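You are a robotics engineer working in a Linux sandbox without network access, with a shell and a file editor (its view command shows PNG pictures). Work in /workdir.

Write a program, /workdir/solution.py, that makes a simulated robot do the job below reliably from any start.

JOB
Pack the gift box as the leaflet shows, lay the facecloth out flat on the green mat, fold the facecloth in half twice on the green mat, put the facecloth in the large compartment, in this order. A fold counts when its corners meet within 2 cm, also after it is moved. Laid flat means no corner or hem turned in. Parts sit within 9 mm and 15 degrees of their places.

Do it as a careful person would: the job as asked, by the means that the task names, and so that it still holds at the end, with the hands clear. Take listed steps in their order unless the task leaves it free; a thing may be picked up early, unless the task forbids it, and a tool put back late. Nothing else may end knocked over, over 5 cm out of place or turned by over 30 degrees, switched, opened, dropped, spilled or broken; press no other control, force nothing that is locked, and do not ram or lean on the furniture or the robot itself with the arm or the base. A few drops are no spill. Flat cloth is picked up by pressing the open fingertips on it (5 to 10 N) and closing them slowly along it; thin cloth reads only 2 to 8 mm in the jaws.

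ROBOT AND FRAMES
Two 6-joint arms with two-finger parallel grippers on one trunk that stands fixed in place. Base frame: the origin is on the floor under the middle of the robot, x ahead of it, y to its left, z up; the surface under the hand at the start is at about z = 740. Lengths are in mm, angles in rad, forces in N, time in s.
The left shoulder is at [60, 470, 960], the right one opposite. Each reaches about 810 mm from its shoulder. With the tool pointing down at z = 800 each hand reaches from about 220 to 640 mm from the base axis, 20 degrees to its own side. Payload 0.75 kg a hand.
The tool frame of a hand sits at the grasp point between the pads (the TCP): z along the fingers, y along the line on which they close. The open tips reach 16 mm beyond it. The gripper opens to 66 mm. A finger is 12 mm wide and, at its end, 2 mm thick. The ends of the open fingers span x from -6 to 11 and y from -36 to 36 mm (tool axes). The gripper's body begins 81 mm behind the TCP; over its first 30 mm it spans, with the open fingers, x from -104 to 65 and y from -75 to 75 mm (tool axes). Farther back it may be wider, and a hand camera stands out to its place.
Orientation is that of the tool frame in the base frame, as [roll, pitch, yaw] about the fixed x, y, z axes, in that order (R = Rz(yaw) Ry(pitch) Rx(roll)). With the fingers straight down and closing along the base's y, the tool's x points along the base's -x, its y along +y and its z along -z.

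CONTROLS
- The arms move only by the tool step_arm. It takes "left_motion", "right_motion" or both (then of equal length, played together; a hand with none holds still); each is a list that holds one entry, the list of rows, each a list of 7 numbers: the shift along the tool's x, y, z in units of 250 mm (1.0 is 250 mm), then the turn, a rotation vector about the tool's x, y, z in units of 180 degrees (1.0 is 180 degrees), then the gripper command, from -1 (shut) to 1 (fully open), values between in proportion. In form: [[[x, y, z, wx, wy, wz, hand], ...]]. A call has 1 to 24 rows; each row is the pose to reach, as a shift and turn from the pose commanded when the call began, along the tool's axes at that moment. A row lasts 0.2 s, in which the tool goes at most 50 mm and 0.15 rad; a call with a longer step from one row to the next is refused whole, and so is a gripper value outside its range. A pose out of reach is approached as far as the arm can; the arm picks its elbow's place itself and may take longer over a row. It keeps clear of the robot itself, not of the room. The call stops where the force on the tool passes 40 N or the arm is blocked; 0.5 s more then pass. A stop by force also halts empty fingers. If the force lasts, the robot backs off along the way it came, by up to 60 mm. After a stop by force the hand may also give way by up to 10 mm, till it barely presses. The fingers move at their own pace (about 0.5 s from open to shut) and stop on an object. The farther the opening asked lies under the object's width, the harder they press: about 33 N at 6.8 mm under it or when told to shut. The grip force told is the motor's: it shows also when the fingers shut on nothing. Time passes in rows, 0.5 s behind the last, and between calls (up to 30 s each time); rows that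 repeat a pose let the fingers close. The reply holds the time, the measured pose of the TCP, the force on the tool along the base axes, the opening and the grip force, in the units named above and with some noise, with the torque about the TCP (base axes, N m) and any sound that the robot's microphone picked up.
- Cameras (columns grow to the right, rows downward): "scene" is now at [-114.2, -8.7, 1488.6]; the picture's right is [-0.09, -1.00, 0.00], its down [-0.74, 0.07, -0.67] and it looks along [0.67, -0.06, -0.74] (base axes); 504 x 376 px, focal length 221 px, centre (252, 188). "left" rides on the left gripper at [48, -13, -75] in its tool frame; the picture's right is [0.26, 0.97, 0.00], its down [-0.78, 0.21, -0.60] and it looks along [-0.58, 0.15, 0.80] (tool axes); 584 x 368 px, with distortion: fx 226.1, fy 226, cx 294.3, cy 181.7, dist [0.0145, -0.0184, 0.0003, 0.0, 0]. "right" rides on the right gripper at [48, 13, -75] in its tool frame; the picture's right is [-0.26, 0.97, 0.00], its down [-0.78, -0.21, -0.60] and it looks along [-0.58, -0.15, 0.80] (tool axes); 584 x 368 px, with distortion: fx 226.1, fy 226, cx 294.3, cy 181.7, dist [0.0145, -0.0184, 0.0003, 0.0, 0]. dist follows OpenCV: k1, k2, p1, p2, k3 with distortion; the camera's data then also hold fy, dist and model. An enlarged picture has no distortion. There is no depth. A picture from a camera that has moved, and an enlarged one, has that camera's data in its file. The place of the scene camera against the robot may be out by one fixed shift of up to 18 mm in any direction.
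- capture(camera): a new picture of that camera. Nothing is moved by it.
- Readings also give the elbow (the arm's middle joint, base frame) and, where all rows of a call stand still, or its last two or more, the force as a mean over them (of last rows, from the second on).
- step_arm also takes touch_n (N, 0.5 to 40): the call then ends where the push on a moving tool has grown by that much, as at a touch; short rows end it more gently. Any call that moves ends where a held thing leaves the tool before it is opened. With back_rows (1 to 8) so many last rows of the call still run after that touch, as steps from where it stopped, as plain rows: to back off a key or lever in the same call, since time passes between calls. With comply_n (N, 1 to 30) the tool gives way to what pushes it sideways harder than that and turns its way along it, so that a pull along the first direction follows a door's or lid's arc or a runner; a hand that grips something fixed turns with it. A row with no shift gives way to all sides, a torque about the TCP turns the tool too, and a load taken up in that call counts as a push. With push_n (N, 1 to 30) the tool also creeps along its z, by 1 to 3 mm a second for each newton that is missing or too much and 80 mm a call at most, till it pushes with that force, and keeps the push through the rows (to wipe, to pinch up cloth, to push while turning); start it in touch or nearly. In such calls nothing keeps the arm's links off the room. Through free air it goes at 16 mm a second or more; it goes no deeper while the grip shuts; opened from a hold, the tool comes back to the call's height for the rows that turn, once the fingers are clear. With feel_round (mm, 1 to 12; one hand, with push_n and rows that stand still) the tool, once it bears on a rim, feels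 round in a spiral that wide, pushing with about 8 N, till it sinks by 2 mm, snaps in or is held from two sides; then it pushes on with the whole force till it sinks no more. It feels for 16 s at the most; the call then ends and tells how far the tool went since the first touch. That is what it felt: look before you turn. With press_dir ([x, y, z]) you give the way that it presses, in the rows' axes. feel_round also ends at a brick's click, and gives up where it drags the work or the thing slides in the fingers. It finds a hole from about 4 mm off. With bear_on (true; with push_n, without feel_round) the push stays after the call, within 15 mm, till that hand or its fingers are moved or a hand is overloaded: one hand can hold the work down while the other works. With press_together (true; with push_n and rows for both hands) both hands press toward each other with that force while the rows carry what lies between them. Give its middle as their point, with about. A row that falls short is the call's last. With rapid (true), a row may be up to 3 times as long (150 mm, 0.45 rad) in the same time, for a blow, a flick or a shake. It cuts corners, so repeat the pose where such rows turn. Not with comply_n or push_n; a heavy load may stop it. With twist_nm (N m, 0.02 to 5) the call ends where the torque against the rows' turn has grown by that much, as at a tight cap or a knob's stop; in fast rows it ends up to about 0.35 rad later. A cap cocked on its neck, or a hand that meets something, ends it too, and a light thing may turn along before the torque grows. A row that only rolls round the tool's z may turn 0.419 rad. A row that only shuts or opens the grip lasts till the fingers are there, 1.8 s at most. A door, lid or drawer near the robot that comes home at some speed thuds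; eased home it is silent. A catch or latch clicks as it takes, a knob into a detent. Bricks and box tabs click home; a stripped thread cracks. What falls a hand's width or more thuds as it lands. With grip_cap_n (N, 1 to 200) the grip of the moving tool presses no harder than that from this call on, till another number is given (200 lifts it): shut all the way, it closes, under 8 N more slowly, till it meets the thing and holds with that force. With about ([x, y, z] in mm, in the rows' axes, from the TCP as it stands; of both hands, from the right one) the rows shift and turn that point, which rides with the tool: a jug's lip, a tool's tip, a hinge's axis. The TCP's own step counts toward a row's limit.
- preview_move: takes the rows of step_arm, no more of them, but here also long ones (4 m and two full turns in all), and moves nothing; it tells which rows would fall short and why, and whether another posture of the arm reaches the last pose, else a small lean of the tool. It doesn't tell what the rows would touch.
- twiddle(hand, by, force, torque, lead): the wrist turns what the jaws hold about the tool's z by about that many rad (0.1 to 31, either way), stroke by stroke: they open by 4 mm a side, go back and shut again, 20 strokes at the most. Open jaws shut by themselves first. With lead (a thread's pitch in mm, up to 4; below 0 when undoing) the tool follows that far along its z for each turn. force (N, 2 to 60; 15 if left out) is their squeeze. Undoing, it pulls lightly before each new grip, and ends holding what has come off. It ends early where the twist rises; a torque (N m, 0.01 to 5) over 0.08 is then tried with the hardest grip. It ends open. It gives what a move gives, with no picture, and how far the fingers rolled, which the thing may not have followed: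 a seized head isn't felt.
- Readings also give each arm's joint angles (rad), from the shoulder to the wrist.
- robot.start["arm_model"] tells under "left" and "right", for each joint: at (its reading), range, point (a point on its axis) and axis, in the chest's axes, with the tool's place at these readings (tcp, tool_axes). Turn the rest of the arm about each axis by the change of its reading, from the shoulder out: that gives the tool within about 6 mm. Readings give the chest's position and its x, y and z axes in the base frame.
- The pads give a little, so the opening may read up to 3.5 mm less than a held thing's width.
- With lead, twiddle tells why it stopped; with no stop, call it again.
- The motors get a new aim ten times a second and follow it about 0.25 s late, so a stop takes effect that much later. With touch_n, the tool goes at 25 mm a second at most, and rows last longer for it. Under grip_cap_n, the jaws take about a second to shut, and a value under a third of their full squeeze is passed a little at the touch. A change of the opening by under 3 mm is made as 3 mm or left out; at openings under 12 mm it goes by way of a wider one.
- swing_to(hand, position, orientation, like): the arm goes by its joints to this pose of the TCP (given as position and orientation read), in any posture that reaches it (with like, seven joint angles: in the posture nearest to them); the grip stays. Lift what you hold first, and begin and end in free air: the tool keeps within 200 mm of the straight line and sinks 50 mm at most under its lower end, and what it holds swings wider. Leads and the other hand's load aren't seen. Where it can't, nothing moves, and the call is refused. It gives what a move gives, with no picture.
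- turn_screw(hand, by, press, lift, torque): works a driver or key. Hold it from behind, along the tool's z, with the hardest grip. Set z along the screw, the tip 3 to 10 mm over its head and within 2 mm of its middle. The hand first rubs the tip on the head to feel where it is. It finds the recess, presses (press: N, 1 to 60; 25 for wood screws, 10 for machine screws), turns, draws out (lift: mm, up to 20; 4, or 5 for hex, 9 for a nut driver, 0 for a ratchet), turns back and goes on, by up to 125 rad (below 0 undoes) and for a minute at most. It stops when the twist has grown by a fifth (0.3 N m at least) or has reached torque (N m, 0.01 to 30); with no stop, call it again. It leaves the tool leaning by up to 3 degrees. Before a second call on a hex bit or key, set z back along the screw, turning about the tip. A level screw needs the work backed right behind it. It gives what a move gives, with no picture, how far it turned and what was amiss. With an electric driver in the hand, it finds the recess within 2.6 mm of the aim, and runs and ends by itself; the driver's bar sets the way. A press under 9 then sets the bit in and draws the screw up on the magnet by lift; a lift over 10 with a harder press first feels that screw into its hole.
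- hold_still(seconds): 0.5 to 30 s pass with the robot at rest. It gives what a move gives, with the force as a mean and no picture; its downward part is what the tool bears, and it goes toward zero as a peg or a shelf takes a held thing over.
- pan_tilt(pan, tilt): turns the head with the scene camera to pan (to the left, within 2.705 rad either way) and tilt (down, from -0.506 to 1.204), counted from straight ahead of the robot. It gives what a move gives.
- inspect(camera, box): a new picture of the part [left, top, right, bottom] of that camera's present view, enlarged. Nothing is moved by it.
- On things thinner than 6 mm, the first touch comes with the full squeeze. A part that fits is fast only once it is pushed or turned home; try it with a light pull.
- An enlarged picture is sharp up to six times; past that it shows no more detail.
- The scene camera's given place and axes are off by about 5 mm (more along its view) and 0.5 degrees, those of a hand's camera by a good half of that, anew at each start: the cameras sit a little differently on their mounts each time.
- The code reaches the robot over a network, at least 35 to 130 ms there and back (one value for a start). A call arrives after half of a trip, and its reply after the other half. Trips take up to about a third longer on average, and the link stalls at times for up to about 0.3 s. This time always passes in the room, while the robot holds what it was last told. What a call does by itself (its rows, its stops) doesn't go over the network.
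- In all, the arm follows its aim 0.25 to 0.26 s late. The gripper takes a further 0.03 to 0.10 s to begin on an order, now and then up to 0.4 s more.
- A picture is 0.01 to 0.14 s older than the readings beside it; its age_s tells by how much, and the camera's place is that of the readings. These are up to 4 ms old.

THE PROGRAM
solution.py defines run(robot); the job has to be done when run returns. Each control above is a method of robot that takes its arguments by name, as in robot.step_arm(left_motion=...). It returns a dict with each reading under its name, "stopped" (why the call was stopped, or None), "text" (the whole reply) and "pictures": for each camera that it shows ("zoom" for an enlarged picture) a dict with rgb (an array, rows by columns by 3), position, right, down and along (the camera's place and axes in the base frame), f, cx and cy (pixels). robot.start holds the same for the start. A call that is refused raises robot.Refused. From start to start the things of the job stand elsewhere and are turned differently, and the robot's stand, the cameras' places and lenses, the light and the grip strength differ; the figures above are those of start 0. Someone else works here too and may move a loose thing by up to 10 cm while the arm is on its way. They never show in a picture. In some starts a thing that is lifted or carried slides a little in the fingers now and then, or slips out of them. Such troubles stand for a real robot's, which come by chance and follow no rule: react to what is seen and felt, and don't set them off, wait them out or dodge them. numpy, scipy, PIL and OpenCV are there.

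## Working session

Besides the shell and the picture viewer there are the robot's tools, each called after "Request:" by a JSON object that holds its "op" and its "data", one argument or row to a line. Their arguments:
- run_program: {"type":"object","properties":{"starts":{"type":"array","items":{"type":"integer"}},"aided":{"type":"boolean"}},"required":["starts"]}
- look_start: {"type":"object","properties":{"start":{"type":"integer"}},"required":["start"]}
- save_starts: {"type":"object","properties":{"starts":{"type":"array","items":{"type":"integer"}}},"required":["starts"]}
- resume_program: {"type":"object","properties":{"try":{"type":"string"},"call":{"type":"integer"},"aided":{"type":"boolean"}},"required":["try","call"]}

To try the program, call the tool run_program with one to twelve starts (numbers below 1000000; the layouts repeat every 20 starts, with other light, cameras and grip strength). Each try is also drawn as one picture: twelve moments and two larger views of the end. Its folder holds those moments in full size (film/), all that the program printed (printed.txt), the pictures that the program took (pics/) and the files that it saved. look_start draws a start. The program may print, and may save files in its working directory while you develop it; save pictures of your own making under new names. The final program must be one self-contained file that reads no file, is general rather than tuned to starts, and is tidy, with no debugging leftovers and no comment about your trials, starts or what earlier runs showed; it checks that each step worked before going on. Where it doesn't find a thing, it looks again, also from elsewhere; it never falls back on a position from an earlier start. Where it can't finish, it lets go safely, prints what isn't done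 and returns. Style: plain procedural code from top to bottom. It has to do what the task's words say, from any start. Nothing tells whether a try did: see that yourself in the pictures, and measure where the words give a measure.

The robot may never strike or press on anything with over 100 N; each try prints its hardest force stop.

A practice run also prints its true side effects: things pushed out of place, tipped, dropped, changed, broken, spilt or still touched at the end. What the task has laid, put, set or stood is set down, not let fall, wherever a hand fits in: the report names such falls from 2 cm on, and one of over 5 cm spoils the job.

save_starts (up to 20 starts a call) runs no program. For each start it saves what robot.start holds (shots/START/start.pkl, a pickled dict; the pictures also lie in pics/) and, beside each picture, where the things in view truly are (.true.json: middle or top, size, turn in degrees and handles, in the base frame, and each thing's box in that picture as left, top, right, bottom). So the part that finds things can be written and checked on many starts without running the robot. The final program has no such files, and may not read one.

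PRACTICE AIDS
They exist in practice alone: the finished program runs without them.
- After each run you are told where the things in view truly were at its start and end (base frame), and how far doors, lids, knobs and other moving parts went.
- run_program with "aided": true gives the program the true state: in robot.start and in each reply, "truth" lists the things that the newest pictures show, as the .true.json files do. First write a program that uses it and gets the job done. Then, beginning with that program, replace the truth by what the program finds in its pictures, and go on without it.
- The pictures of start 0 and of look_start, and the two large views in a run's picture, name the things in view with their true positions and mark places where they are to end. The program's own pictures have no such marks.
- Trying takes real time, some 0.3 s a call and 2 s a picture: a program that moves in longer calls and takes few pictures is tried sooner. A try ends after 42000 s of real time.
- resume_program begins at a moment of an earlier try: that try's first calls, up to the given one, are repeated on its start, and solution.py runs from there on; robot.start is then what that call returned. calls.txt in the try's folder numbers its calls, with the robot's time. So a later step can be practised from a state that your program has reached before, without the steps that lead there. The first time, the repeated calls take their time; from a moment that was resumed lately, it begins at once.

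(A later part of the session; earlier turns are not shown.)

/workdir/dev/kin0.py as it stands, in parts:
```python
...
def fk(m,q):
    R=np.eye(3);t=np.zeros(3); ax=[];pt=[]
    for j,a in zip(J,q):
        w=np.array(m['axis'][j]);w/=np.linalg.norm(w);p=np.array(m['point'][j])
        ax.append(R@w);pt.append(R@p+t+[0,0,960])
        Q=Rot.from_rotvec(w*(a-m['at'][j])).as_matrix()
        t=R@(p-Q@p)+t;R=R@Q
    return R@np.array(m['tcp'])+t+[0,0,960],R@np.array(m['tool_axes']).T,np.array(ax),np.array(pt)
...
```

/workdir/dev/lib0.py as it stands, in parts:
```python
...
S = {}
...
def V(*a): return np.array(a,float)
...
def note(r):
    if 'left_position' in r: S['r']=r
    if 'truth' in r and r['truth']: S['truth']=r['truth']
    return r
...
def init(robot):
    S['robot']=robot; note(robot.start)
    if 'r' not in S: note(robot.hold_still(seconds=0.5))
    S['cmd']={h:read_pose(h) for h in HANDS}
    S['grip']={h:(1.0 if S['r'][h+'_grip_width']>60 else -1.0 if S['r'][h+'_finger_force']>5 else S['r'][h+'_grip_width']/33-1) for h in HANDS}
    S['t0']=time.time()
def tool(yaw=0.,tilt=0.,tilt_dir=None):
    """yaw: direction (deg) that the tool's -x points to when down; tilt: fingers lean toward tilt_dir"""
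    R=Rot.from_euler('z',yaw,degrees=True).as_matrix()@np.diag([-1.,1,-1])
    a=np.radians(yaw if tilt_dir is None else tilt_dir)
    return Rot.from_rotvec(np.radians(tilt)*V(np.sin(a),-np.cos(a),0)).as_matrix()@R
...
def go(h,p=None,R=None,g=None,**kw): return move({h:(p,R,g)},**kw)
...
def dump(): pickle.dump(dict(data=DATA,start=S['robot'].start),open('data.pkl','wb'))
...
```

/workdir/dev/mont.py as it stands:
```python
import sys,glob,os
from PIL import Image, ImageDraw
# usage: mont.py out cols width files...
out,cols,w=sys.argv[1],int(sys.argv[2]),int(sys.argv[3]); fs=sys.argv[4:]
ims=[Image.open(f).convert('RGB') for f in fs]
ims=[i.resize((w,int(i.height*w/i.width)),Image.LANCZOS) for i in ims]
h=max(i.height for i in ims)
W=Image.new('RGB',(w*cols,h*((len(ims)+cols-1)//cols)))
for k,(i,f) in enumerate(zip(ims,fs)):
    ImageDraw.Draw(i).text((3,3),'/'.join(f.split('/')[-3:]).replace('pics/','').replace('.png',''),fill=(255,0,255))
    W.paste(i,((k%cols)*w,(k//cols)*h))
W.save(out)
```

```bash
cd /workdir
cat > dev/fric0.py <<'E'
import pickle,numpy as np
exec(open('dev/kin0.py').read().split("O=pickle")[0])
def ik(m,p,R,q):
    q=q.copy()
    for i in range(30):
        p0,R0,ax,pt=fk(m,q); Jm=np.vstack([np.cross(ax,p0-pt).T,200*ax.T])
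        q+=np.linalg.solve(Jm.T@Jm+np.eye(6),Jm.T@np.r_[p-p0,200*Rot.from_matrix(R@R0.T).as_rotvec()])
    return q
for st in (9,13):
    D=pickle.load(open(f'runs/004_start{st}/data.pkl','rb'))
    prev=None
    for i,d in enumerate(D['data']):
        if not(d['tag']=='R' or d['tag']=='L' and i<10): continue
        h={'L':'left','R':'right'}[d['tag']]; r=d['r']; m=D['start']['arm_model'][h]
        q=np.array(r[h+'_joint angles'])[J]
        qm=ik(m,np.array(r[h+'_position']),Rot.from_euler('xyz',r[h+'_orientation']).as_matrix(),q)
        qc=ik(m,*d['cmd'][h],q)
        if prev is not None: print(h[0],'cmd-meas mrad',(qc-qm)*1000,' moved deg',np.round(np.degrees(q-prev)),'F',r[h+'_ft_force'])
        prev=q
E
python3 dev/fric0.py
```

```text
l cmd-meas mrad [ 1.1 16.4  0.1  1.5  0.9  3.9]  moved deg [ -0.   7.   7.   0. -15.   0.] F [0.6, -0.3, 2.6]
l cmd-meas mrad [-3.7 -6.5  7.9 -2.3 -0.8 -2. ]  moved deg [ -3. -10.  27.   0. -16. -32.] F [1.7, -3.8, -2.3]
l cmd-meas mrad [  1.5  10.3 -11.9   4.4   7.4   5.5]  moved deg [ 14.  21. -37.  -0.  15.  64.] F [-1.7, 5.3, 1.1]
l cmd-meas mrad [-6.2 -7.5  2.5 -9.6  5.1 -6.8]  moved deg [ -28.  -20.   24.    1.   -4. -127.] F [3.4, -3.1, -1.4]
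l cmd-meas mrad [ -0.9   8.5 -13.8 -14.8   6.8   4. ]  moved deg [ -8.  15. -28.   0.  13. -58.] F [-5.1, 3.1, -0.6]
r cmd-meas mrad [  3.6  10.  -14.2   3.9   0.    4. ]  moved deg [ 17. -16.  10.  -1.   6. 147.] F [-3.4, -3.9, -0.7]
r cmd-meas mrad [ 3.5  9.1  7.2  4.7 -2.6  0.3]  moved deg [  0.   8.   7.  -0. -15.   0.] F [1.0, 1.3, 2.0]
r cmd-meas mrad [-0.9  4.2 -4.8  2.1 -6.6 -0.6]  moved deg [-4.  4. -9. -8. -1.  0.] F [-4.3, -4.3, 0.0]
r cmd-meas mrad [ -3.2 -15.9   9.1  10.9  -9.4 -10.7]  moved deg [ -4.  -2.   7.   1. -23. -33.] F [4.5, 4.9, -2.0]
r cmd-meas mrad [ -2.3 -15.4 -10.3  -4.1   4.4  -4.1]  moved deg [ -5.  -3.  -9.   8.  37. -71.] F [-0.2, 0.5, -2.8]
r cmd-meas mrad [ 4.6 -9.6  2.5  5.4  6.5  6.2]  moved deg [  7.  -4.   4.  -0.  -2. 157.] F [3.8, 3.0, 0.0]
r cmd-meas mrad [ 108.6  116.5 -121.9   75.3 -129.8 -738.4]  moved deg [ 18.   5.  -2.  -7. -15. -51.] F [-2.7, -4.6, 0.6]
r cmd-meas mrad [  78.9  123.5 -123.6  101.1 -124.7 -787.7]  moved deg [  2.   7.   4.  -2. -12.   4.] F [0.3, 1.7, 2.3]
r cmd-meas mrad [ 185.8   15.4   49.5 -144.  -253.  -478.9]  moved deg [  4.  14. -26.  -3.  27.  41.] F [-2.7, -6.4, 0.3]
r cmd-meas mrad [ 130.8  194.8 -325.1  -54.3  120.3 -625. ]  moved deg [ -13.  -15.   24.   23.  -17. -103.] F [3.2, 5.0, -3.2]
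r cmd-meas mrad [ -51.7  315.1 -398.8 -172.8   38.2 -718.7]  moved deg [ -2. -23.  28.  -1.   4.  97.] F [3.6, 3.5, -1.6]
r cmd-meas mrad [-10666.9   -852.4   -271.1   9288.3   1552.9  -2059.4]  moved deg [ 30. -62.   8.  -2.  48.  39.] F [1.7, 1.1, 3.1]
r cmd-meas mrad [ -361.2   922.8  -519.8  -350.   -209.1 -1186.4]  moved deg [-53.   6.  10.  15.  -5. -53.] F [0.8, 0.9, 1.8]
l cmd-meas mrad [-1.5  4.2 16.  -3.7 -7.1  1.7]  moved deg [  0.   6.   7.  -0. -14.   0.] F [0.5, -1.0, 2.7]
l cmd-meas mrad [-2.6 -9.9 13.5 -5.8 -6.9 -2.6]  moved deg [ -6. -11.  29.   0. -18. -36.] F [4.4, -3.3, -1.8]
l cmd-meas mrad [  5.1  15.8 -16.9  -3.3   4.1  10.1]  moved deg [ 16.  19. -34.  -0.  15.  66.] F [-4.2, 6.7, 0.6]
l cmd-meas mrad [ -2.9 -13.6   2.6  -9.7   4.1  -3.5]  moved deg [ -26.  -14.   17.    0.   -3. -125.] F [5.9, -2.9, -1.6]
l cmd-meas mrad [ -1.6  -1.9  -5.4 -13.4   2.1  -2.2]  moved deg [ -4.  20. -40.   0.  20. -54.] F [-9.2, 5.0, -0.3]
r cmd-meas mrad [  4.1   3.9 -14.5  -9.9   4.2   6.6]  moved deg [ 14. -20.  20.  -0.  -0. 144.] F [-5.2, -5.0, -1.4]
r cmd-meas mrad [  4.3 -11.3  32.9  -7.7 -13.4   4. ]  moved deg [  0.   7.   6.  -0. -13.   0.] F [0.7, 1.5, 1.9]
r cmd-meas mrad [ -2.7  -6.2  12.8 -10.1 -15.6   3. ]  moved deg [ -3.   5. -12.  -6.  -0.  -1.] F [-7.7, -5.1, -0.3]
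r cmd-meas mrad [ -6.1 -30.8  20.3  -2.9 -10.7  -3.5]  moved deg [ -4.  -2.   8.   5. -23. -36.] F [7.2, 5.7, -1.9]
r cmd-meas mrad [ -1.9 -14.4  -6.3 -13.6   4.4  -2.3]  moved deg [ -4.  -1. -12.   2.  38. -65.] F [-4.6, -2.2, -2.2]
r cmd-meas mrad [  4.7 -23.7  15.   -3.   -3.7   2.1]  moved deg [  6.  -5.   8.  -1.  -3. 156.] F [6.8, 4.3, -0.9]
r cmd-meas mrad [  5.4   3.4  -9.    8.3  -3.  -11.8]  moved deg [ 22.   6.  -3.   1. -23. -98.] F [-4.3, -6.8, 0.1]
r cmd-meas mrad [  4.1   4.2   7.8  11.8  -2.5 -16.2]  moved deg [  0.   6.   4.   0. -11.  -0.] F [0.0, 1.5, 1.4]
r cmd-meas mrad [  2.5   3.8 -10.2   7.4   2.6   1.8]  moved deg [ 10.   6. -13. -19.  15.  58.] F [-2.1, -8.8, 1.5]
r cmd-meas mrad [-5.   0.9 -0.2  2.9 -3.  -9.8]  moved deg [ -14.    0.   -6.   26.   13. -104.] F [-7.0, -8.2, 0.2]
r cmd-meas mrad [ -3.5 -20.3  14.5  -3.9  -4.2   6.9]  moved deg [-13. -16.  27.  -8.  -5.  89.] F [5.3, 4.7, -1.0]
r cmd-meas mrad [  4.8 -18.6   9.3 -10.1  -0.5   5.3]  moved deg [-32. -31.  17.   0.  14. -31.] F [5.5, 0.5, 0.7]
r cmd-meas mrad [ -1.9  -6.6   4.4 -14.4   6.9  -3.3]  moved deg [-1. 15. -8.  2. 12. -1.] F [3.8, 1.2, 1.3]
```

```bash
cd /workdir; cat > dev/e3.py <<'E'
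def run(robot):
    init(robot)
    log=[]
    def rec(tag,h): log.append(dict(tag=tag,h=h,r={k:v for k,v in S['r'].items() if k not in('pictures','text','truth')},cmd=S['cmd'][h]))
    def swing(h,p,R):
        r=note(robot.swing_to(hand=h,position=list(map(float,p)),orientation=list(map(float,Rot.from_matrix(R).as_euler('xyz'))),like=S['r'][h+'_joint angles'])); S['cmd'][h]=(np.array(p,float),R); rec('swing',h); return r
    f=open('log.txt','w')
    for h,sg in(('right',-1),('left',1)):
        for base,R in ((V(420,sg*330,960),tool()),(V(560,sg*170,930),tool(-sg*20,25)),(V(280,sg*350,930),tool(40))):
            t=S['r']['clock']; r=swing(h,base,R); print(r['clock']-t,r['text'] if base[0]==420 else '',file=f)
            note(robot.hold_still(seconds=2)); rec('wait',h)
            for d in [(0,0,40),(0,0,0),(0,0,-40),(0,0,0),(30,0,0),(0,0,0),(-30,0,0),(0,0,0),(0,30,0),(0,0,0),(0,-30,0),(0,0,0),(0,0,3),(0,0,6),(0,0,9),(0,0,12),(0,0,15)]:
                go(h,base+V(*d),step=20); rec(str(d),h)
            for w in [(.1,0,0),(0,0,0),(0,.1,0),(0,0,0),(0,0,.1),(0,0,0)]:
                go(h,base,Rot.from_rotvec(w).as_matrix()@R); rec(str(w),h)
            note(robot.hold_still(seconds=2)); rec('wait',h)
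            t=S['r']['clock']; r=swing(h,base+V(0,0,2),R); print('short swing',r['clock']-t,file=f)
        swing(h,V(300,sg*500,1050),tool())
    print(robot.preview_move(left_motion=[[[0,0,0,0,0,0,1]]])['text'],file=f)
    print(robot.preview_move(left_motion=[[[-2,0,0,0,0,0,1]]])['text'],file=f)
    f.close()
    pickle.dump(dict(log=log,start={k:v for k,v in robot.start.items() if k!='pictures'}),open('data.pkl','wb'))
E
cat dev/lib0.py dev/e3.py > solution.py
```

```text
(no output)
```

Request:
{"op": "run_program", "data": {
  "starts": [0,13]
}}

```text
start 0: the program ran to its end; ended at 171 s after 166 calls; force stops 0; side effects: none; picture: runs/005_start0/film.png
truly, at the start (base frame, mm): gift box middle [451.0, -225.0, 760.0], turned -90.0 degrees; squid can middle [551.0, -403.0, 790.0], turned -120.0 degrees; meat loaf can middle [382.0, -421.0, 790.0], turned -83.0 degrees; bean can middle [462.0, -380.0, 790.0], turned 61.0 degrees; soap pack middle [494.0, -493.0, 790.0], turned -87.0 degrees; candle pack middle [337.0, -525.0, 801.0], turned -93.0 degrees; coffee pack middle [580.0, -493.0, 791.0], turned -88.0 degrees; biscuit pack middle [429.0, -528.0, 796.0], turned 3.0 degrees; facecloth middle [440.0, 68.0, 768.0], its own corners [[410.0, 137.0, 756.0], [469.0, 82.0, 746.0], [485.0, 137.0, 767.0], [342.0, -16.0, 747.0]], 21% lying open; green mat top [446.0, 97.0, 744.0], turned -89.0 degrees; large compartment top [384.0, -225.0, 743.0], turned -90.0 degrees; green mat middle [446.0, 97.0, 742.0], turned -89.0 degrees; gift goods board middle [451.0, -445.0, 743.0], turned -90.0 degrees
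truly, at the end (base frame, mm): gift box middle [451.0, -225.0, 760.0], turned -90.0 degrees; squid can middle [551.0, -403.0, 790.0], turned -120.0 degrees; meat loaf can middle [382.0, -421.0, 790.0], turned -83.0 degrees; bean can middle [462.0, -380.0, 790.0], turned 61.0 degrees; soap pack middle [494.0, -493.0, 790.0], turned -87.0 degrees; candle pack middle [337.0, -525.0, 801.0], turned -93.0 degrees; coffee pack middle [580.0, -493.0, 791.0], turned -88.0 degrees; biscuit pack middle [429.0, -528.0, 796.0], turned 3.0 degrees; facecloth middle [440.0, 68.0, 768.0], its own corners [[410.0, 137.0, 756.0], [469.0, 82.0, 746.0], [485.0, 137.0, 767.0], [342.0, -16.0, 747.0]], 21% lying open; green mat top [446.0, 97.0, 744.0], turned -89.0 degrees; large compartment top [384.0, -225.0, 743.0], turned -90.0 degrees; gift goods board middle [451.0, -445.0, 743.0], turned -90.0 degrees

start 13: the program ran to its end; ended at 179 s after 166 calls; force stops 0; side effects: none; picture: runs/005_start13/film.png
truly, at the start (base frame, mm): gift box middle [501.0, -175.0, 760.0], turned -90.0 degrees; squid can middle [601.0, -353.0, 790.0], turned -120.0 degrees; meat loaf can middle [401.0, -353.0, 790.0], turned -80.0 degrees; bean can middle [476.0, -379.0, 790.0], turned 0.0 degrees; soap pack middle [544.0, -443.0, 790.0], turned -87.0 degrees; candle pack middle [548.0, -583.0, 795.0], turned 170.0 degrees; coffee pack middle [630.0, -443.0, 791.0], turned -88.0 degrees; biscuit pack middle [370.0, -464.0, 796.0], turned -42.0 degrees; facecloth middle [462.0, 120.0, 767.0], its own corners [[453.0, 189.0, 764.0], [496.0, 127.0, 746.0], [525.0, 169.0, 766.0], [347.0, 57.0, 747.0]], 23% lying open; green mat top [491.0, 144.0, 744.0], turned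 -91.0 degrees; large compartment top [434.0, -175.0, 743.0], turned -90.0 degrees; green mat middle [491.0, 144.0, 742.0], turned -91.0 degrees; gift goods board middle [501.0, -395.0, 743.0], turned -90.0 degrees
truly, at the end (base frame, mm): gift box middle [501.0, -175.0, 760.0], turned -90.0 degrees; squid can middle [601.0, -353.0, 790.0], turned -120.0 degrees; meat loaf can middle [401.0, -353.0, 790.0], turned -80.0 degrees; bean can middle [476.0, -379.0, 790.0], turned 0.0 degrees; soap pack middle [544.0, -443.0, 790.0], turned -87.0 degrees; candle pack middle [548.0, -583.0, 795.0], turned 170.0 degrees; coffee pack middle [630.0, -443.0, 791.0], turned -88.0 degrees; biscuit pack middle [370.0, -464.0, 796.0], turned -42.0 degrees; facecloth middle [462.0, 120.0, 767.0], its own corners [[453.0, 189.0, 764.0], [496.0, 127.0, 746.0], [525.0, 169.0, 766.0], [347.0, 57.0, 747.0]], 23% lying open; green mat top [491.0, 144.0, 744.0], turned -91.0 degrees; large compartment top [434.0, -175.0, 743.0], turned -90.0 degrees; gift goods board middle [501.0, -395.0, 743.0], turned -90.0 degrees
```

```bash
cd /workdir; R=$(ls -d runs/*_start13 | tail -1); grep -v -E "^(left|right)_|^chest|^head" $R/log.txt | cut -c1-400; cat > dev/fric1.py <<'E'
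import pickle,sys,numpy as np
exec(open('dev/fric0.py').read().split("for st in (9")[0])
for R in sys.argv[1:]:
    D=pickle.load(open(R+'/data.pkl','rb')); prev=None; rows={'left':[],'right':[]}
    for i,d in enumerate(D['log']):
        h=d['h']; r=d['r']; m=D['start']['arm_model'][h]; q=np.array(r[h+'_joint angles'])[J]
        qm=ik(m,np.array(r[h+'_position']),Rot.from_euler('xyz',r[h+'_orientation']).as_matrix(),q); qc=ik(m,*d['cmd'],q)
        p,_,ax,pt=fk(m,qm); tau=np.cross(ax,p-pt)@np.array(r[h+'_ft_force'])/1000+ax@np.array(r[h+'_wrist_torque'])
        if prev is not None:
            if R==sys.argv[-1] and i<30: print(f"{d['tag']:12s}",(qc-qm)*1000,' moved',np.round((qm-prev)*1000),'err',np.array(r[h+'_position'])-d['cmd'][0])
            rows[h].append((qc-qm,qm-prev,tau))
        prev=qm
    for h in rows:
        e,mv,tau=[np.array(x) for x in zip(*rows[h])]
        print(R,h)
        for j in range(6):
            up=e[mv[:,j]>0.012,j]*1000; dn=e[mv[:,j]<-0.012,j]*1000; k=np.polyfit(e[:,j],tau[:,j],1)
            print(f'  j{j} up {np.median(up):.1f}+-{up.std():.1f} dn {np.median(dn):.1f}+-{dn.std():.1f} K {k[0]:.1f} {k[1]:.2f} res mrad {np.std(tau[:,j]-np.polyval(k,e[:,j]))/abs(k[0])*1000:.1f}')
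E
python3 dev/fric1.py ${R%13}0 $R
```

```text
1.4 clock: 1.4
short swing 0.8000000000000007
1.3999999999999986 
short swing 0.7999999999999972
2.0 
short swing 0.8000000000000114
1.5999999999999943 clock: 90.5
short swing 0.7999999999999972
1.2999999999999972 
short swing 0.9000000000000057
1.9000000000000057 
short swing 0.8000000000000114
every row is in reach
left hand would fall short: row 1 (row 1: the arm is stretched; short by 204.0 mm and 0.0 rad; no clear posture reaches the last pose from here)
runs/005_start0 left
  j0 up 4.1+-3.0 dn -4.1+-2.1 K -27.3 -0.01 res mrad 9.1
  j1 up -3.5+-5.5 dn -22.5+-9.0 K -15.3 0.12 res mrad 43.2
  j2 up -0.5+-2.8 dn -19.4+-5.4 K -143.3 -1.57 res mrad 4.9
  j3 up 4.7+-3.5 dn -1.2+-2.6 K 11.0 -0.02 res mrad 12.6
  j4 up 4.7+-2.9 dn -3.8+-3.7 K 79.1 -0.29 res mrad 11.5
  j5 up 7.1+-4.9 dn -6.3+-4.2 K -7.5 -0.00 res mrad 4.6
runs/005_start0 right
  j0 up 3.6+-2.5 dn -5.8+-2.0 K -23.1 0.02 res mrad 9.9
  j1 up -2.7+-4.2 dn -25.2+-8.7 K -6.8 0.20 res mrad 81.0
  j2 up 0.1+-3.6 dn -20.1+-3.6 K -147.4 -1.54 res mrad 4.5
  j3 up 3.3+-5.8 dn -5.2+-2.2 K 7.9 0.02 res mrad 15.1
  j4 up 3.4+-2.4 dn -4.9+-3.8 K 111.0 -0.11 res mrad 7.5
  j5 up 5.6+-3.5 dn -5.7+-4.1 K -5.8 0.01 res mrad 5.9
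wait         [-2.8 -9.4  0.8 -1.  -3.9  1.1]  moved [-0.  1.  3.  1. -2. -3.] err [-1.   1.  -3.4]
(0, 0, 40)   [ -2.8 -23.7 -22.7  -0.7   1.7   1.2]  moved [  0. -17. -73.  -0. 122.  -0.] err [ -4.9  -0.6 -15.7]
(0, 0, 0)    [-2.6 -7.8  3.8 -0.3 -6.7  1.1]  moved [  -0.   15.   70.   -0. -119.    0.] err [-0.6  0.9 -1.9]
(0, 0, -40)  [-2.6 -5.3 -2.8 -0.3 -2.5  1.1]  moved [   0.   44.   85.    0. -129.   -0.] err [-1.9  0.4 -2.8]
(0, 0, 0)    [ -2.8 -29.8 -18.4  -0.6   3.4   3.3]  moved [  0. -22. -63.   0. 119.  -2.] err [ -5.1  -0.7 -16.6]
(30, 0, 0)   [ -2.6 -11.1 -14.1  -2.6  -1.5   3.8]  moved [ -27.   70. -128.    2.   40.  -27.] err [-4.6  0.  -8.6]
(0, 0, 0)    [  3.7 -33.5   9.1  -0.1  -5.5   5.4]  moved [ 20. -66. 100.  -2. -31.  25.] err [  1.8  -0.8 -10.4]
(-30, 0, 0)  [  9.4 -28.4   6.   -2.   -4.9  11.8]  moved [ 25. -92. 116.   2. -27.  24.] err [ 1.8 -2.5 -8.5]
(0, 0, 0)    [ -4.5  -6.3 -18.8  -1.1  -1.4   0.5]  moved [-16.  64. -88.  -1.  23. -19.] err [-6.1 -0.3 -7.7]
(0, 30, 0)   [ 10.1  -3.9 -24.8   0.1   3.4  13.8]  moved [ 56.  35. -45.  -1.   9.  57.] err [-4.2 -6.4 -8.6]
(0, 0, 0)    [ -3.3 -29.8   6.3  -1.   -8.3   0.7]  moved [-57. -11.  20.   1.  -2. -57.] err [-0.5  1.4 -9.7]
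(0, -30, 0)  [ -3.6 -33.1  11.2  -2.6  -8.7   0.8]  moved [-74. -27.  36.   1. -10. -74.] err [ 0.8  2.2 -9.3]
(0, 0, 0)    [ 10.3  -9.8 -13.2  -2.3  -1.8  14.7]  moved [ 60.   7. -16.  -0.   3.  60.] err [-2.7 -4.8 -7.5]
(0, 0, 3)    [  9.9 -13.7 -17.8  -2.2   1.3  12.3]  moved [ 0.  1. -2. -0.  6.  2.] err [ -3.4  -4.9 -10.3]
(0, 0, 6)    [  8.8 -16.5 -14.8  -1.1  -1.5  10.9]  moved [  1.  -0. -10.  -1.  12.   1.] err [ -3.1  -4.6 -10.5]
(0, 0, 9)    [  9.3 -19.  -16.2  -0.8   0.2  11.3]  moved [-0. -0. -5. -0.  8. -0.] err [ -3.   -4.8 -11.9]
(0, 0, 12)   [  8.9 -23.1 -14.9  -2.3  -0.7  10.4]  moved [ 0.  1. -8.  2. 10.  1.] err [ -2.9  -4.3 -13.1]
(0, 0, 15)   [  5.8 -23.9 -20.1  -1.    3.6   4.7]  moved [ 3. -2. -2. -1.  5.  6.] err [ -3.7  -3.6 -14.9]
(0.1, 0, 0)  [ -9.  -28.5   4.6   7.5   0.5 -12.8]  moved [-34.  -2.  40.  92. -85. -64.] err [ 0.4  2.3 -9.8]
(0, 0, 0)    [  4.8  -8.  -14.2  -7.8   4.7   3.6]  moved [ 35.  -0. -12. -85.  36.  65.] err [-2.9 -1.5 -7.1]
(0, 0.1, 0)  [ -5.6  -7.1 -16.2   2.8   2.   -4.9]  moved [ -7.  59. -76.  24. 116. -18.] err [-4.6  0.  -7.1]
(0, 0, 0)    [  6.  -29.4   3.7  -2.8  -5.4   6.4]  moved [   6.  -37.   59.  -29. -106.   15.] err [  0.5  -1.7 -10.3]
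(0, 0, 0.1)  [  4.1 -25.2  -3.4  -0.4   2.8  -3.1]  moved [  2.  -4.   7.  -2.  -8. -90.] err [  0.   -1.6 -10.7]
(0, 0, 0)    [  4.1 -24.7  -4.1   1.7   3.5   3.1]  moved [-0. -1.  1. -2. -1. 94.] err [  0.1  -2.  -10.7]
wait         [  3.9 -24.1  -4.9   1.7   3.7   1.9]  moved [ 0. -1.  1.  0. -0.  1.] err [ -0.1  -2.  -10.7]
swing        [  3.4 -23.3  -9.6   1.5   4.5   1.5]  moved [ 1. -3.  0.  0.  6.  0.] err [ -1.3  -2.2 -11.7]
swing        [  1.3  -6.8 -23.7  -1.5  -3.4  -7.5]  moved [ 204.  406. -462. -116. -362.  -85.] err [ -5.6  -4.3 -13. ]
wait         [  1.1  -8.4 -20.4   1.5   1.5  -5.7]  moved [ 0.  2. -3. -3. -5. -2.] err [ -4.   -3.6 -12.3]
(0, 0, 40)   [  0.7 -30.  -33.1   5.7  11.3  -8.5]  moved [  0.  -7. -75.   5. 105. -13.] err [ -4.1  -4.1 -28.8]
runs/005_start13 left
  j0 up 2.1+-3.7 dn -4.7+-2.8 K -29.6 -0.02 res mrad 8.4
  j1 up -3.7+-5.5 dn -24.7+-8.3 K -11.7 0.14 res mrad 51.3
  j2 up -0.6+-3.7 dn -19.3+-6.3 K -140.0 -1.45 res mrad 5.0
  j3 up 3.3+-2.6 dn -3.9+-3.1 K 7.6 0.01 res mrad 18.0
  j4 up 4.8+-3.7 dn -3.8+-3.8 K 61.7 -0.17 res mrad 14.2
  j5 up 5.8+-4.7 dn -5.5+-3.8 K -6.9 0.00 res mrad 5.8
runs/005_start13 right
  j0 up 4.8+-3.5 dn -6.7+-3.8 K -24.7 -0.09 res mrad 9.9
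  j1 up -3.9+-4.6 dn -27.4+-9.6 K -1.1 0.36 res mrad 683.6
  j2 up 1.3+-5.9 dn -22.4+-7.5 K -125.5 -1.28 res mrad 7.4
  j3 up 4.5+-2.8 dn -2.6+-2.8 K 12.9 -0.05 res mrad 11.0
  j4 up 3.3+-4.7 dn -2.7+-4.6 K 86.8 -0.02 res mrad 11.1
  j5 up 4.7+-4.1 dn -6.7+-5.0 K -4.5 0.00 res mrad 8.0
```

```bash
cd /workdir
cat > dev/fric2.py <<'E'
import pickle,sys,numpy as np
exec(open('dev/fric0.py').read().split("for st in (9")[0])
for R in sys.argv[1:]:
  D=pickle.load(open(R+'/data.pkl','rb'))
  for hh in ('left','right'):
    prev=None; rows=[]
    for i,d in enumerate(D['log']):
        h=d['h']
        if h!=hh: continue
        r=d['r']; m=D['start']['arm_model'][h]; q=np.array(r[h+'_joint angles'])[J]
        qm=ik(m,np.array(r[h+'_position']),Rot.from_euler('xyz',r[h+'_orientation']).as_matrix(),q); qc=ik(m,*d['cmd'],q)
        p,_,ax,pt=fk(m,qm); c=(pt[4]+p)/2
        L=np.cross(c-pt,[0,0,-1]); L=(L*ax).sum(1)/1000
        if prev is not None: rows.append((qc-qm,qm-prev,L,np.hypot(*(c-pt[1])[:2])/1000))
        prev=qm
    e,mv,L,rad=[np.array(x) for x in zip(*rows)]
    for j in range(6):
        ok=abs(mv[:,j])>0.012; s=np.sign(mv[ok,j]); l=L[ok,j] if j in(1,2,4) else rad[ok]
        A=np.stack([np.ones_like(s),l,s,s*l],1) if j<2 else np.stack([np.ones_like(s),l,s],1) if j in (2,4) else s[:,None]
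        x=np.linalg.lstsq(A,e[ok,j]*1000,rcond=None)[0]
        print(R[-7:],hh,j,x,'rms %.1f'%np.std(e[ok,j]*1000-A@x),'L %.2f..%.2f'%(l.min(),l.max()))
E
python3 dev/fric2.py runs/005_start0 runs/005_start13
```

```text
_start0 left 0 [ 4.  -9.2  7.9 -9.2] rms 1.8 L 0.23..0.56
_start0 left 1 [  2.1 -44.    0.9  27.2] rms 2.8 L 0.23..0.56
_start0 left 2 [  3.3 -47.9  10.6] rms 3.1 L 0.24..0.33
_start0 left 3 [3.4] rms 3.1 L 0.25..0.56
_start0 left 4 [-0.   3.7  3.9] rms 3.3 L -0.01..0.04
_start0 left 5 [7.2] rms 4.3 L 0.23..0.56
_start0 right 0 [-3.8  8.   5.8 -2.9] rms 2.0 L 0.23..0.57
_start0 right 1 [  4.  -48.2   3.4  20.6] rms 2.4 L 0.23..0.57
_start0 right 2 [  0.9 -39.5   9.7] rms 3.4 L 0.24..0.33
_start0 right 3 [5.2] rms 4.3 L 0.25..0.57
_start0 right 4 [-0.3 -5.9  3.7] rms 3.1 L -0.01..0.04
_start0 right 5 [5.5] rms 3.8 L 0.23..0.57
start13 left 0 [ -3.    6.    8.2 -11.6] rms 2.8 L 0.23..0.56
start13 left 1 [ -0.2 -39.    1.1  26.9] rms 2.6 L 0.23..0.56
start13 left 2 [  5.1 -53.2   9.9] rms 4.1 L 0.24..0.33
start13 left 3 [3.9] rms 2.9 L 0.25..0.56
start13 left 4 [  0.2 -65.1   3.6] rms 3.6 L -0.01..0.04
start13 left 5 [6.1] rms 4.0 L 0.23..0.56
start13 right 0 [ -2.7   5.8  10.5 -11.3] rms 3.3 L 0.23..0.56
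start13 right 1 [  2.2 -41.5   0.5  26.6] rms 4.5 L 0.23..0.56
start13 right 2 [  30.3 -143.5   11.5] rms 5.5 L 0.24..0.33
start13 right 3 [4.5] rms 2.8 L 0.25..0.56
start13 right 4 [ -1.2 116.4   3.3] rms 4.1 L -0.01..0.04
start13 right 5 [5.8] rms 4.6 L 0.23..0.56
```

```bash
cd /workdir; cat > dev/m0_core.py <<'E'
"""Pack the gift box, then flatten the facecloth, fold it twice and put it in the box.

Lengths are in mm, in a frame in which the table top lies at z = TABLE.  A hand pose is
[x, y, z, yaw, lean_x, lean_y] (degrees): the tool points down, is turned by yaw about the
vertical, and its fingers then lean toward (lean_x, lean_y).
"""
import itertools

import cv2
import numpy as np
from scipy import ndimage
from scipy.optimize import least_squares, linear_sum_assignment

TABLE = 740.0
TIP = 16.0                                  # the fingertips reach this far beyond the TCP
HANDS = ('left', 'right')
MIRROR = {'left': -1.0, 'right': 1.0}       # sense of the waist and roll joints
JOINTS = [0, 1, 3, 4, 5, 6]                 # the readings that belong to real joints
PARK = {'left': [250, 480, 1080, 0, 0, 0], 'right': [230, -600, 1080, 0, 0, 0]}
DOWN = np.diag([-1.0, 1.0, -1.0])
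UP = np.array([0.0, 0.0, 1.0])

S = {}                                      # the robot, and all that has been measured


# ---------------------------------------------------------------- geometry

def vec(*values):
    return np.array(values, float)


def norm(v):
    return float(np.linalg.norm(v))


def unit(v):
    v = np.asarray(v, float)
    return v / (np.linalg.norm(v, axis=-1, keepdims=True) + 1e-12)


def rot(rotation_vector):
    return cv2.Rodrigues(np.asarray(rotation_vector, float))[0]


def rotvec(matrix):
    return cv2.Rodrigues(np.ascontiguousarray(matrix[:3, :3]))[0].ravel()


def rot_y(angle):
    c, s = np.cos(angle), np.sin(angle)
    return np.array([[c, 0, s], [0, 1, 0], [-s, 0, c]])


def rot_z(angle):
    c, s = np.cos(angle), np.sin(angle)
    return np.array([[c, -s, 0], [s, c, 0], [0, 0, 1]])


def frame(rotation, position):
    matrix = np.eye(4)
    matrix[:3, :3], matrix[:3, 3] = rotation, position
    return matrix


def flat_frame(x, y, z, yaw):
    return frame(rot_z(np.radians(yaw)), (x, y, z))


def carry(matrix, points):
    return np.asarray(points, float) @ matrix[:3, :3].T + matrix[:3, 3]


def wrap(degrees, period=360.0):
    return (degrees + period / 2) % period - period / 2


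def bearing(v):
    return float(np.degrees(np.arctan2(v[1], v[0])))


def heading(degrees):
    return vec(np.cos(np.radians(degrees)), np.sin(np.radians(degrees)), 0)


def pose_at(point, yaw=0.0, lean=0.0, toward=None):
    """A hand pose whose fingers lean toward the bearing `toward` (the yaw, if not given)."""
    return np.r_[point, yaw, lean * heading(yaw if toward is None else toward)[:2]]


def shifted(pose, shift):
    return np.r_[pose[:3] + np.asarray(shift, float), pose[3:]]


def pose_frame(pose):
    lean = rot(np.radians([pose[5], -pose[4], 0]))
    return frame(lean @ rot_z(np.radians(pose[3])) @ DOWN, pose[:3])


def frame_pose(hand, matrix):
    """The hand pose of a tool frame, with the yaw on the branch that the wrist can turn to."""
    fingers = matrix[:3, 2]
    lean = np.degrees(np.arccos(np.clip(-fingers[2], -1, 1))) * unit(fingers[:2])
    yaw = bearing(-(rot(np.radians([lean[1], -lean[0], 0])).T @ matrix[:3, 0]))
    outward = bearing(matrix[:3, 3] - S['shoulder'][hand])
    return np.r_[matrix[:3, 3], outward + wrap(yaw - outward), lean]


# ---------------------------------------------------------------- the arms

def model_tool(hand, q):
    """The tool frame that the robot itself reckons from the joint angles q."""
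    upper, bend, fore, palm = S['links']
    waist = rot_z(MIRROR[hand] * q[0])
    forearm = waist @ rot_y(q[1] + q[2])
    tool = forearm @ rot_z(MIRROR[hand] * q[3]) @ rot_y(q[4]) @ rot_z(MIRROR[hand] * q[5])
    wrist = S['shoulder'][hand] + upper * (waist @ rot_y(q[1] + bend))[:, 2] + fore * forearm[:, 2]
    return frame(tool, wrist + palm * tool[:, 2])


def model_joints(hand, tool):
    """The inverse of model_tool, or None where the arm is too short."""
    upper, bend, fore, palm = S['links']
    wrist = tool[:3, 3] - palm * tool[:3, 2] - S['shoulder'][hand]
    span = norm(wrist)
    if span > upper + fore - 0.5:
        return None
    waist = np.arctan2(wrist[1], wrist[0])
    lift = np.arccos(wrist[2] / span) - np.arccos((upper ** 2 + span ** 2 - fore ** 2) / (2 * upper * span))
    elbow = np.arccos((span ** 2 - upper ** 2 - fore ** 2) / (2 * upper * fore))
    rest = (rot_z(waist) @ rot_y(lift + elbow)).T @ tool[:3, :3]
    roll, spin = np.arctan2(rest[1, 2], rest[0, 2]), np.arctan2(rest[2, 1], -rest[2, 0])
    side = MIRROR[hand]
    return vec(side * waist, lift - bend, elbow + bend, side * roll, np.arccos(np.clip(rest[2, 2], -1, 1)), side * spin)


def true_tool(hand, q, errors=None):
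    """Where the tool truly is, given the arm's calibrated joint offsets and mounting."""
    errors = S['errors'][hand] if errors is None else errors
    return arm_mount(hand, errors) @ model_tool(hand, q + errors[:6])


def arm_mount(hand, errors):
    lean = rot([errors[9], errors[10], 0])
    return frame(lean, S['shoulder'][hand] - lean @ S['shoulder'][hand] + errors[6:9])


def joints_for(hand, pose):
    """The joint readings at which the tool truly stands at this pose, or None."""
    errors = S['errors'][hand]
    q = model_joints(hand, np.linalg.inv(arm_mount(hand, errors)) @ pose_frame(pose))
    return None if q is None else q - errors[:6]


def reachable(hand, pose):
    """Whether the pose keeps the arm short of full stretch, of its joint limits and of a straight wrist."""
    q = joints_for(hand, pose)
    if q is None or abs(pose[3] - bearing(pose[:3] - S['shoulder'][hand])) > 175:
        return False
    low, high = S['limits'][hand]
    return bool(np.all(q > low + 0.1) and np.all(q < high - 0.06) and q[2] > 0.5 and q[4] > 0.2)


def read_tool(hand):
    roll, pitch, yaw = S['reply'][hand + '_orientation']
    return frame(rot_z(yaw) @ rot_y(pitch) @ rot([roll, 0, 0]), S['reply'][hand + '_position'])


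def read_joints(hand):
    q = model_joints(hand, read_tool(hand))
    return np.array(S['reply'][hand + '_joint angles'])[JOINTS] if q is None else q


def tool_now(hand):
    return true_tool(hand, read_joints(hand))


def opening(hand):
    return S['reply'][hand + '_grip_width']


def joint_lead(hand, q):
    """How far the command must run ahead of each soft joint to make up for sag and friction."""
    upper, bend, fore, palm = S['links']
    elbow_arm = (fore * np.sin(q[1] + q[2]) + palm / 2 * np.sin(q[1] + q[2] + q[4])) / 1000
    shoulder_arm = elbow_arm + upper * np.sin(q[1] + bend) / 1000
    sag = vec(0, 2 - 44 * shoulder_arm, -36 * elbow_arm, 0, 0, 0)
    friction = vec(4.5, 1 + 25 * shoulder_arm, 10, 3.5, 3.5, 5.5)
    return (sag + friction * S['sliding'][hand]) / 1000 + S['trim'][hand]


def start_robot(robot):
    model = robot.start['arm_model']
    points, at = np.array(model['left']['point']), model['left']['at']
    upper = points[3] - points[1]
    S.update(robot=robot, reply=robot.start, scene_error=np.zeros(6))
    S['links'] = (norm(upper), np.arccos(upper[2] / norm(upper)) - at[1],
                  norm(points[5] - points[3]), norm(model['left']['tcp'] - points[5]))
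    for key in ('shoulder', 'limits', 'errors', 'trim', 'sliding', 'command', 'unsure', 'aim', 'width', 'camera'):
        S[key] = {}
    for hand in HANDS:
        S['shoulder'][hand] = np.add(model[hand]['point'][1], robot.start['chest position'])
        S['limits'][hand] = np.array(model[hand]['range'])[JOINTS].T
        S['errors'][hand], S['trim'][hand], S['sliding'][hand] = np.zeros(17), np.zeros(6), np.zeros(6)
        S['command'][hand], S['unsure'][hand], S['width'][hand] = read_tool(hand), True, 66.0
        S['aim'][hand] = frame_pose(hand, tool_now(hand))
        S['camera'][hand] = np.linalg.inv(read_tool(hand)) @ told_camera(robot.start['pictures'][hand])


def pin_command(hand):
    """Rows are relative to the commanded pose, which a stop leaves in doubt: command it outright."""
    q = read_joints(hand)
    S['trim'][hand] = np.zeros(6)
    tool = model_tool(hand, q + joint_lead(hand, q))
    angles = [np.arctan2(tool[2, 1], tool[2, 2]), -np.arcsin(tool[2, 0]), np.arctan2(tool[1, 0], tool[0, 0])]
    try:
        S['reply'] = S['robot'].swing_to(hand=hand, position=tool[:3, 3].tolist(), orientation=np.array(angles).tolist(),
                                         like=S['reply'][hand + '_joint angles'])
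    except S['robot'].Refused:
        return
    S['command'][hand], S['unsure'][hand] = tool, bool(S['reply']['stopped'])


def command_frames(hand, poses):
    """The tool frames to command so that the arm truly passes through these poses."""
    frames, last = [], read_joints(hand)
    for pose in poses:
        q = joints_for(hand, pose)
        if q is None:
            raise RuntimeError(f'the {hand} hand cannot reach {np.round(pose)}')
        S['sliding'][hand] = np.clip(S['sliding'][hand] + (q - last) / 0.001, -1, 1)
        frames.append(model_tool(hand, q + joint_lead(hand, q)))
        last = q
    return frames


def play(paths, widths, **options):
    """One step_arm call through a pose and an opening per row.  True if nothing stopped it."""
    frames = {hand: command_frames(hand, poses) for hand, poses in paths.items()}
    for hand in paths:
        steps = [np.linalg.inv(S['command'][hand]) @ tool for tool in frames[hand]]
        options[hand + '_motion'] = [[[*(step[:3, 3] / 250).tolist(), *(rotvec(step) / np.pi).tolist(), float(width / 33 - 1)]
                                      for step, width in zip(steps, widths[hand])]]
    S['reply'] = S['robot'].step_arm(**options)
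    stopped = S['reply']['stopped']
    for hand in paths:
        astray = norm(read_tool(hand)[:3, 3] - frames[hand][-1][:3, 3]) > 60
        S['command'][hand], S['aim'][hand], S['width'][hand] = frames[hand][-1], paths[hand][-1], widths[hand][-1]
        if stopped or astray:
            S['command'][hand], S['aim'][hand] = read_tool(hand), frame_pose(hand, tool_now(hand))
            S['unsure'][hand] = True
    return not stopped


def move(routes, widths=None, step=32.0, turn=6.0, rest=0, **options):
    """Take the hands together along straight legs through their waypoints (one or a list each).

    `step` and `turn` are the most that a row may do; `widths` are the openings to reach meanwhile.
    """
    routes = {hand: np.atleast_2d(np.array(route, float)) for hand, route in routes.items()}
    for hand in routes:
        if S['unsure'][hand] and S['aim'][hand][2] > TABLE + 190:
            pin_command(hand)
    paths = {hand: [S['aim'][hand]] for hand in routes}
    for leg in range(max(map(len, routes.values()))):
        spans = {hand: route[min(leg, len(route) - 1)] - paths[hand][-1] for hand, route in routes.items()}
        rows = int(np.ceil(max(max(norm(d[:3]) / step, norm(d[3:]) / turn, 0.5) for d in spans.values())))
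        for hand, span in spans.items():
            paths[hand] += [paths[hand][-1] + span * (row + 1) / rows for row in range(rows)]
    jaws = {hand: np.linspace(S['width'][hand], (widths or {}).get(hand, S['width'][hand]), len(path)) for hand, path in paths.items()}
    paths = {hand: path[1:] + path[-1:] * rest for hand, path in paths.items()}
    jaws = {hand: [*jaw[1:], *[jaw[-1]] * rest] for hand, jaw in jaws.items()}
    total = len(next(iter(paths.values())))
    for rows in np.array_split(np.arange(total), int(np.ceil(total / 24))):
        part = slice(rows[0], rows[-1] + 1)
        if not play({h: paths[h][part] for h in paths}, {h: jaws[h][part] for h in paths}, **options):
            return False
    return True


def go(hand, route, width=None, **options):
    return move({hand: route}, None if width is None else {hand: width}, **options)


def settle(*hands, within=1.0, tries=3):
    """Correct hands in free air until they stand within so many mm of their aims."""
    for attempt in range(tries + 1):
        late = []
        for hand in hands:
            gap = np.linalg.inv(tool_now(hand)) @ pose_frame(S['aim'][hand])
            S['trim'][hand] += np.clip(joints_for(hand, S['aim'][hand]) - read_joints(hand), -0.03, 0.03) * abs(S['sliding'][hand])
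            if max(norm(gap[:3, 3]), 80 * norm(rotvec(gap))) > within:
                late.append(hand)
        if not late or attempt == tries:
            return
        move({hand: S['aim'][hand] for hand in hands})


def set_jaws(widths, rows=1, **options):
    """Open or shut hands where they stand, over so many rows."""
    paths = {hand: [S['aim'][hand]] * (rows + 1) for hand in widths}
    return play(paths, {hand: [*np.linspace(S['width'][hand], width, rows + 1)[1:], width] for hand, width in widths.items()}, **options)


def park(*hands):
    """Raise the hands, then take them out of the head camera's view of the table."""
    routes = {}
    for hand in hands:
        raised = S['aim'][hand].copy()
        while raised[2] < TABLE + 230 and reachable(hand, shifted(raised, 10 * UP)):
            raised[2] += 10
        routes[hand] = [raised, PARK[hand]]
    move(routes)
E
cat > dev/m1_vision.py <<'E'


# ---------------------------------------------------------------- pictures

def told_camera(picture):
    u, _, vt = np.linalg.svd(np.stack([picture['right'], picture['down'], picture['along']], axis=1))
    return frame(u @ vt, picture['position'])


def camera_frame(view, errors=None):
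    """Where the camera of a view truly was, given the calibrated errors of the head or of its arm."""
    name = view['name']
    if name == 'scene':
        errors = S['scene_error'] if errors is None else errors
        return frame(rot(errors[3:]) @ view['told'][:3, :3], view['told'][:3, 3] + errors[:3])
    errors = S['errors'][name] if errors is None else errors
    return true_tool(name, view['joints'], errors) @ frame(rot(errors[14:]), errors[11:14]) @ S['camera'][name]


def make_view(name, picture):
    view = dict(name=name, rgb=picture['rgb'], told=told_camera(picture), dist=picture.get('dist'),
                focal=vec(picture['f'], picture.get('fy', picture['f'])), centre=vec(picture['cx'], picture['cy']) - 0.5)
    if name != 'scene':
        view['joints'] = model_joints(name, view['told'] @ np.linalg.inv(S['camera'][name]))
    view['frame'] = camera_frame(view)
    return view


def look(name):
    return make_view(name, S['robot'].capture(camera=name)['pictures'][name])


def look_at(points, margin=20.0):
    """An enlarged picture by the head camera of these points and their surroundings."""
    whole = S['head']
    whole['frame'] = camera_frame(whole)
    points = np.atleast_2d(points)
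    pixels = project(whole, points)
    pad = margin * whole['focal'][0] / norm(points.mean(0) - whole['frame'][:3, 3])
    size = vec(*whole['rgb'].shape[1::-1])
    box = [*np.clip(pixels.min(0) - pad, 0, size - 30), *np.clip(pixels.max(0) + pad, 30, size)]
    return make_view('scene', S['robot'].inspect(camera='scene', box=[int(round(edge)) for edge in box])['pictures']['zoom'])


def project(view, points, camera=None):
    """Pixel coordinates of points; those behind the camera land far outside the picture."""
    camera = view['frame'] if camera is None else camera
    local = (np.asarray(points, float) - camera[:3, 3]) @ camera[:3, :3]
    flat = local[..., :2] / np.maximum(local[..., 2:], 1e-3)
    if view['dist'] is not None:
        k1, k2, p1, p2, k3 = view['dist']
        x, y = np.clip(flat[..., 0], -3, 3), np.clip(flat[..., 1], -3, 3)
        r2 = np.minimum(x * x + y * y, 2.8)
        gain = 1 + r2 * (k1 + r2 * (k2 + r2 * k3))
        flat = np.stack([x * gain + 2 * p1 * x * y + p2 * (r2 + 2 * x * x), y * gain + 2 * p2 * x * y + p1 * (r2 + 2 * y * y)], -1)
    return np.clip(flat * view['focal'] + view['centre'], -5000, 5000)


def sight_lines(view, pixels):
    """Unit directions from the camera through these pixels."""
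    flat = (np.asarray(pixels, float) - view['centre']) / view['focal']
    if view['dist'] is not None:
        flat = cv2.undistortPoints(flat.reshape(-1, 1, 2), np.eye(3), np.array(view['dist'], float)).reshape(flat.shape)
    return unit(np.concatenate([flat, np.ones_like(flat[..., :1])], -1) @ view['frame'][:3, :3].T)


def on_level(view, pixels, z):
    """Where the sight lines through these pixels meet the level z."""
    eye, lines = view['frame'][:3, 3], sight_lines(view, pixels)
    return eye + lines * (z - eye[2]) / lines[..., 2:]


def sample(image, pixels):
    """The image at fractional pixels of any array shape; zero outside it."""
    flat = np.asarray(pixels, np.float32).reshape(-1, 2)
    padded = np.zeros((-(-len(flat) // 1024) * 1024, 2), np.float32)
    padded[:len(flat)] = flat
    values = cv2.remap(np.asarray(image, np.float32), padded.reshape(-1, 1024, 2), None, cv2.INTER_LINEAR)
    return values.reshape(len(padded), -1)[:len(flat)].reshape(np.shape(pixels)[:-1] + image.shape[2:])


def in_picture(view, pixels, border=2):
    return np.all((pixels > border) & (pixels < vec(*view['rgb'].shape[1::-1]) - 1 - border), axis=-1)


def level_grid(x_range, y_range, z, pitch):
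    """Points of a level grid, indexed [x, y]."""
    x, y = np.meshgrid(np.arange(*x_range, pitch), np.arange(*y_range, pitch), indexing='ij')
    return np.stack([x, y, np.full_like(x, z, dtype=float)], -1)


def blur(image, sigma):
    return cv2.GaussianBlur(np.asarray(image, np.float32), (0, 0), sigma)


def along_segments(segments, pitch):
    """Points along the segments, short of their ends, with the direction at each."""
    points, directions = [], []
    for a, b in np.array(segments, float):
        count = max(2, int(norm(b - a) / pitch))
        points += [a + (b - a) * (k + 0.5) / count for k in range(count)]
        directions += [unit(b - a)] * count
    return np.array(points), np.array(directions)


def cross_sections(view, image, points, directions, offsets):
    """The image across the model's edges: pixels, normals and one profile per point."""
    pixels = project(view, points)
    along = unit(project(view, points + directions) - pixels)
    normals = along[:, ::-1] * (-1, 1)
    across = pixels[:, None] + normals[:, None] * offsets[:, None]
    return pixels, normals, sum(sample(image, across + k * along[:, None]) for k in (-1.5, 0, 1.5)) / 3


def peaks(response, offsets, weights=1.0):
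    """Offset and height of the best inner maximum in each row of the response."""
    inner = (response[:, 1:-1] >= response[:, :-2]) & (response[:, 1:-1] > response[:, 2:])
    best = ((response * weights)[:, 1:-1] * inner).argmax(1) + 1
    rows = np.arange(len(best))
    before, top, after = (response[rows, best + k] for k in (-1, 0, 1))
    fraction = np.clip(0.5 * (before - after) / np.minimum(before - 2 * top + after, -1e-9), -1, 1)
    return offsets[best] + fraction * (offsets[1] - offsets[0]), top * inner[rows, best - 1]
E
cat > dev/off.py <<'E'
# offline helpers
import sys,pickle,glob,types
sys.path.insert(0,'/workdir/dev')
def load_src(*mods):
    g={}
    for f in sorted(glob.glob('/workdir/dev/m[0-9]_*.py')):
        if not mods or f.split('/')[-1][1] in mods: exec(compile(open(f).read(),f,'exec'),g)
    g['np'].set_printoptions(precision=1,suppress=True,linewidth=200)
    return g
E
cat > dev/t1.py <<'E'
from off import *
globals().update(load_src())
for st in (0,9,13,18):
    D=pickle.load(open(f'runs/004_start{st}/data.pkl','rb'))
    start_robot(types.SimpleNamespace(start=D['start']))
    print(S['links'],S['shoulder'])
    E=[]
    for d in D['data']:
        S['reply']=d['r']
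        for h in HANDS:
            q=np.array(d['r'][h+'_joint angles'])[JOINTS]; E.append(np.r_[(read_joints(h)-q)*1000,model_tool(h,q)[:3,3]-read_tool(h)[:3,3]])
            p=frame_pose(h,read_tool(h)); assert abs(pose_frame(p)-read_tool(h)).max()<1e-6
    print(abs(np.array(E)).max(0)); print(S['camera']['left'][:3,3],S['camera']['right'][:3,3], D['start']['pictures']['scene']['position'],D['start']['pictures']['scene']['f'],D['start']['pictures']['right']['f'])
E
python3 dev/t1.py
```

```text
(305.8259799297633, np.float64(0.19585735642227753), 300.03974736691134, 199.66261542912838) {'left': array([ 60.3, 469.9, 960.1]), 'right': array([  60.3, -470.1,  960.1])}
[ 1.7 31.4 63.2  2.8 31.9  4.   1.   0.6  1.1]
[ 47.7 -12.  -73.7] [ 48.6  13.4 -74.6] [-114.2   -8.7 1488.6] 221.3 226.1
(305.8101371766476, np.float64(0.19589129929893367), 300.05414511384447, 199.74719021803537) {'left': array([ 59.8, 470. , 960.1]), 'right': array([  59.8, -470. ,  960.1])}
[1.9 2.7 3.9 9.3 3.1 8.2 0.7 0.5 0.8]
[ 48.8 -11.5 -73.4] [ 49.6  12.9 -74.8] [-130.2  -13.3 1471.4] 203.2 226.1
(305.8954396521792, np.float64(0.19609270065267365), 300.0105498145023, 199.75532533577174) {'left': array([ 60.1, 470. , 959.9]), 'right': array([  60.1, -470. ,  959.9])}
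[ 1.4 32.2 64.   2.3 33.3  4.6  0.8  0.9  0.9]
[ 47.7 -11.9 -73.6] [ 48.5  13.7 -75.1] [-107.3  -11.8 1500.3] 213.9 226.1
(305.824557548932, np.float64(0.19598385583821754), 299.98508296246996, 199.7549749067592) {'left': array([ 60., 470., 960.]), 'right': array([  60., -470.,  960.])}
[2.3 2.1 3.4 2.5 3.5 4.  0.8 0.7 0.8]
[ 48.2 -14.1 -73.7] [ 47.6  12.2 -74.9] [-115.4    5.9 1486.9] 205.5 226.1
```

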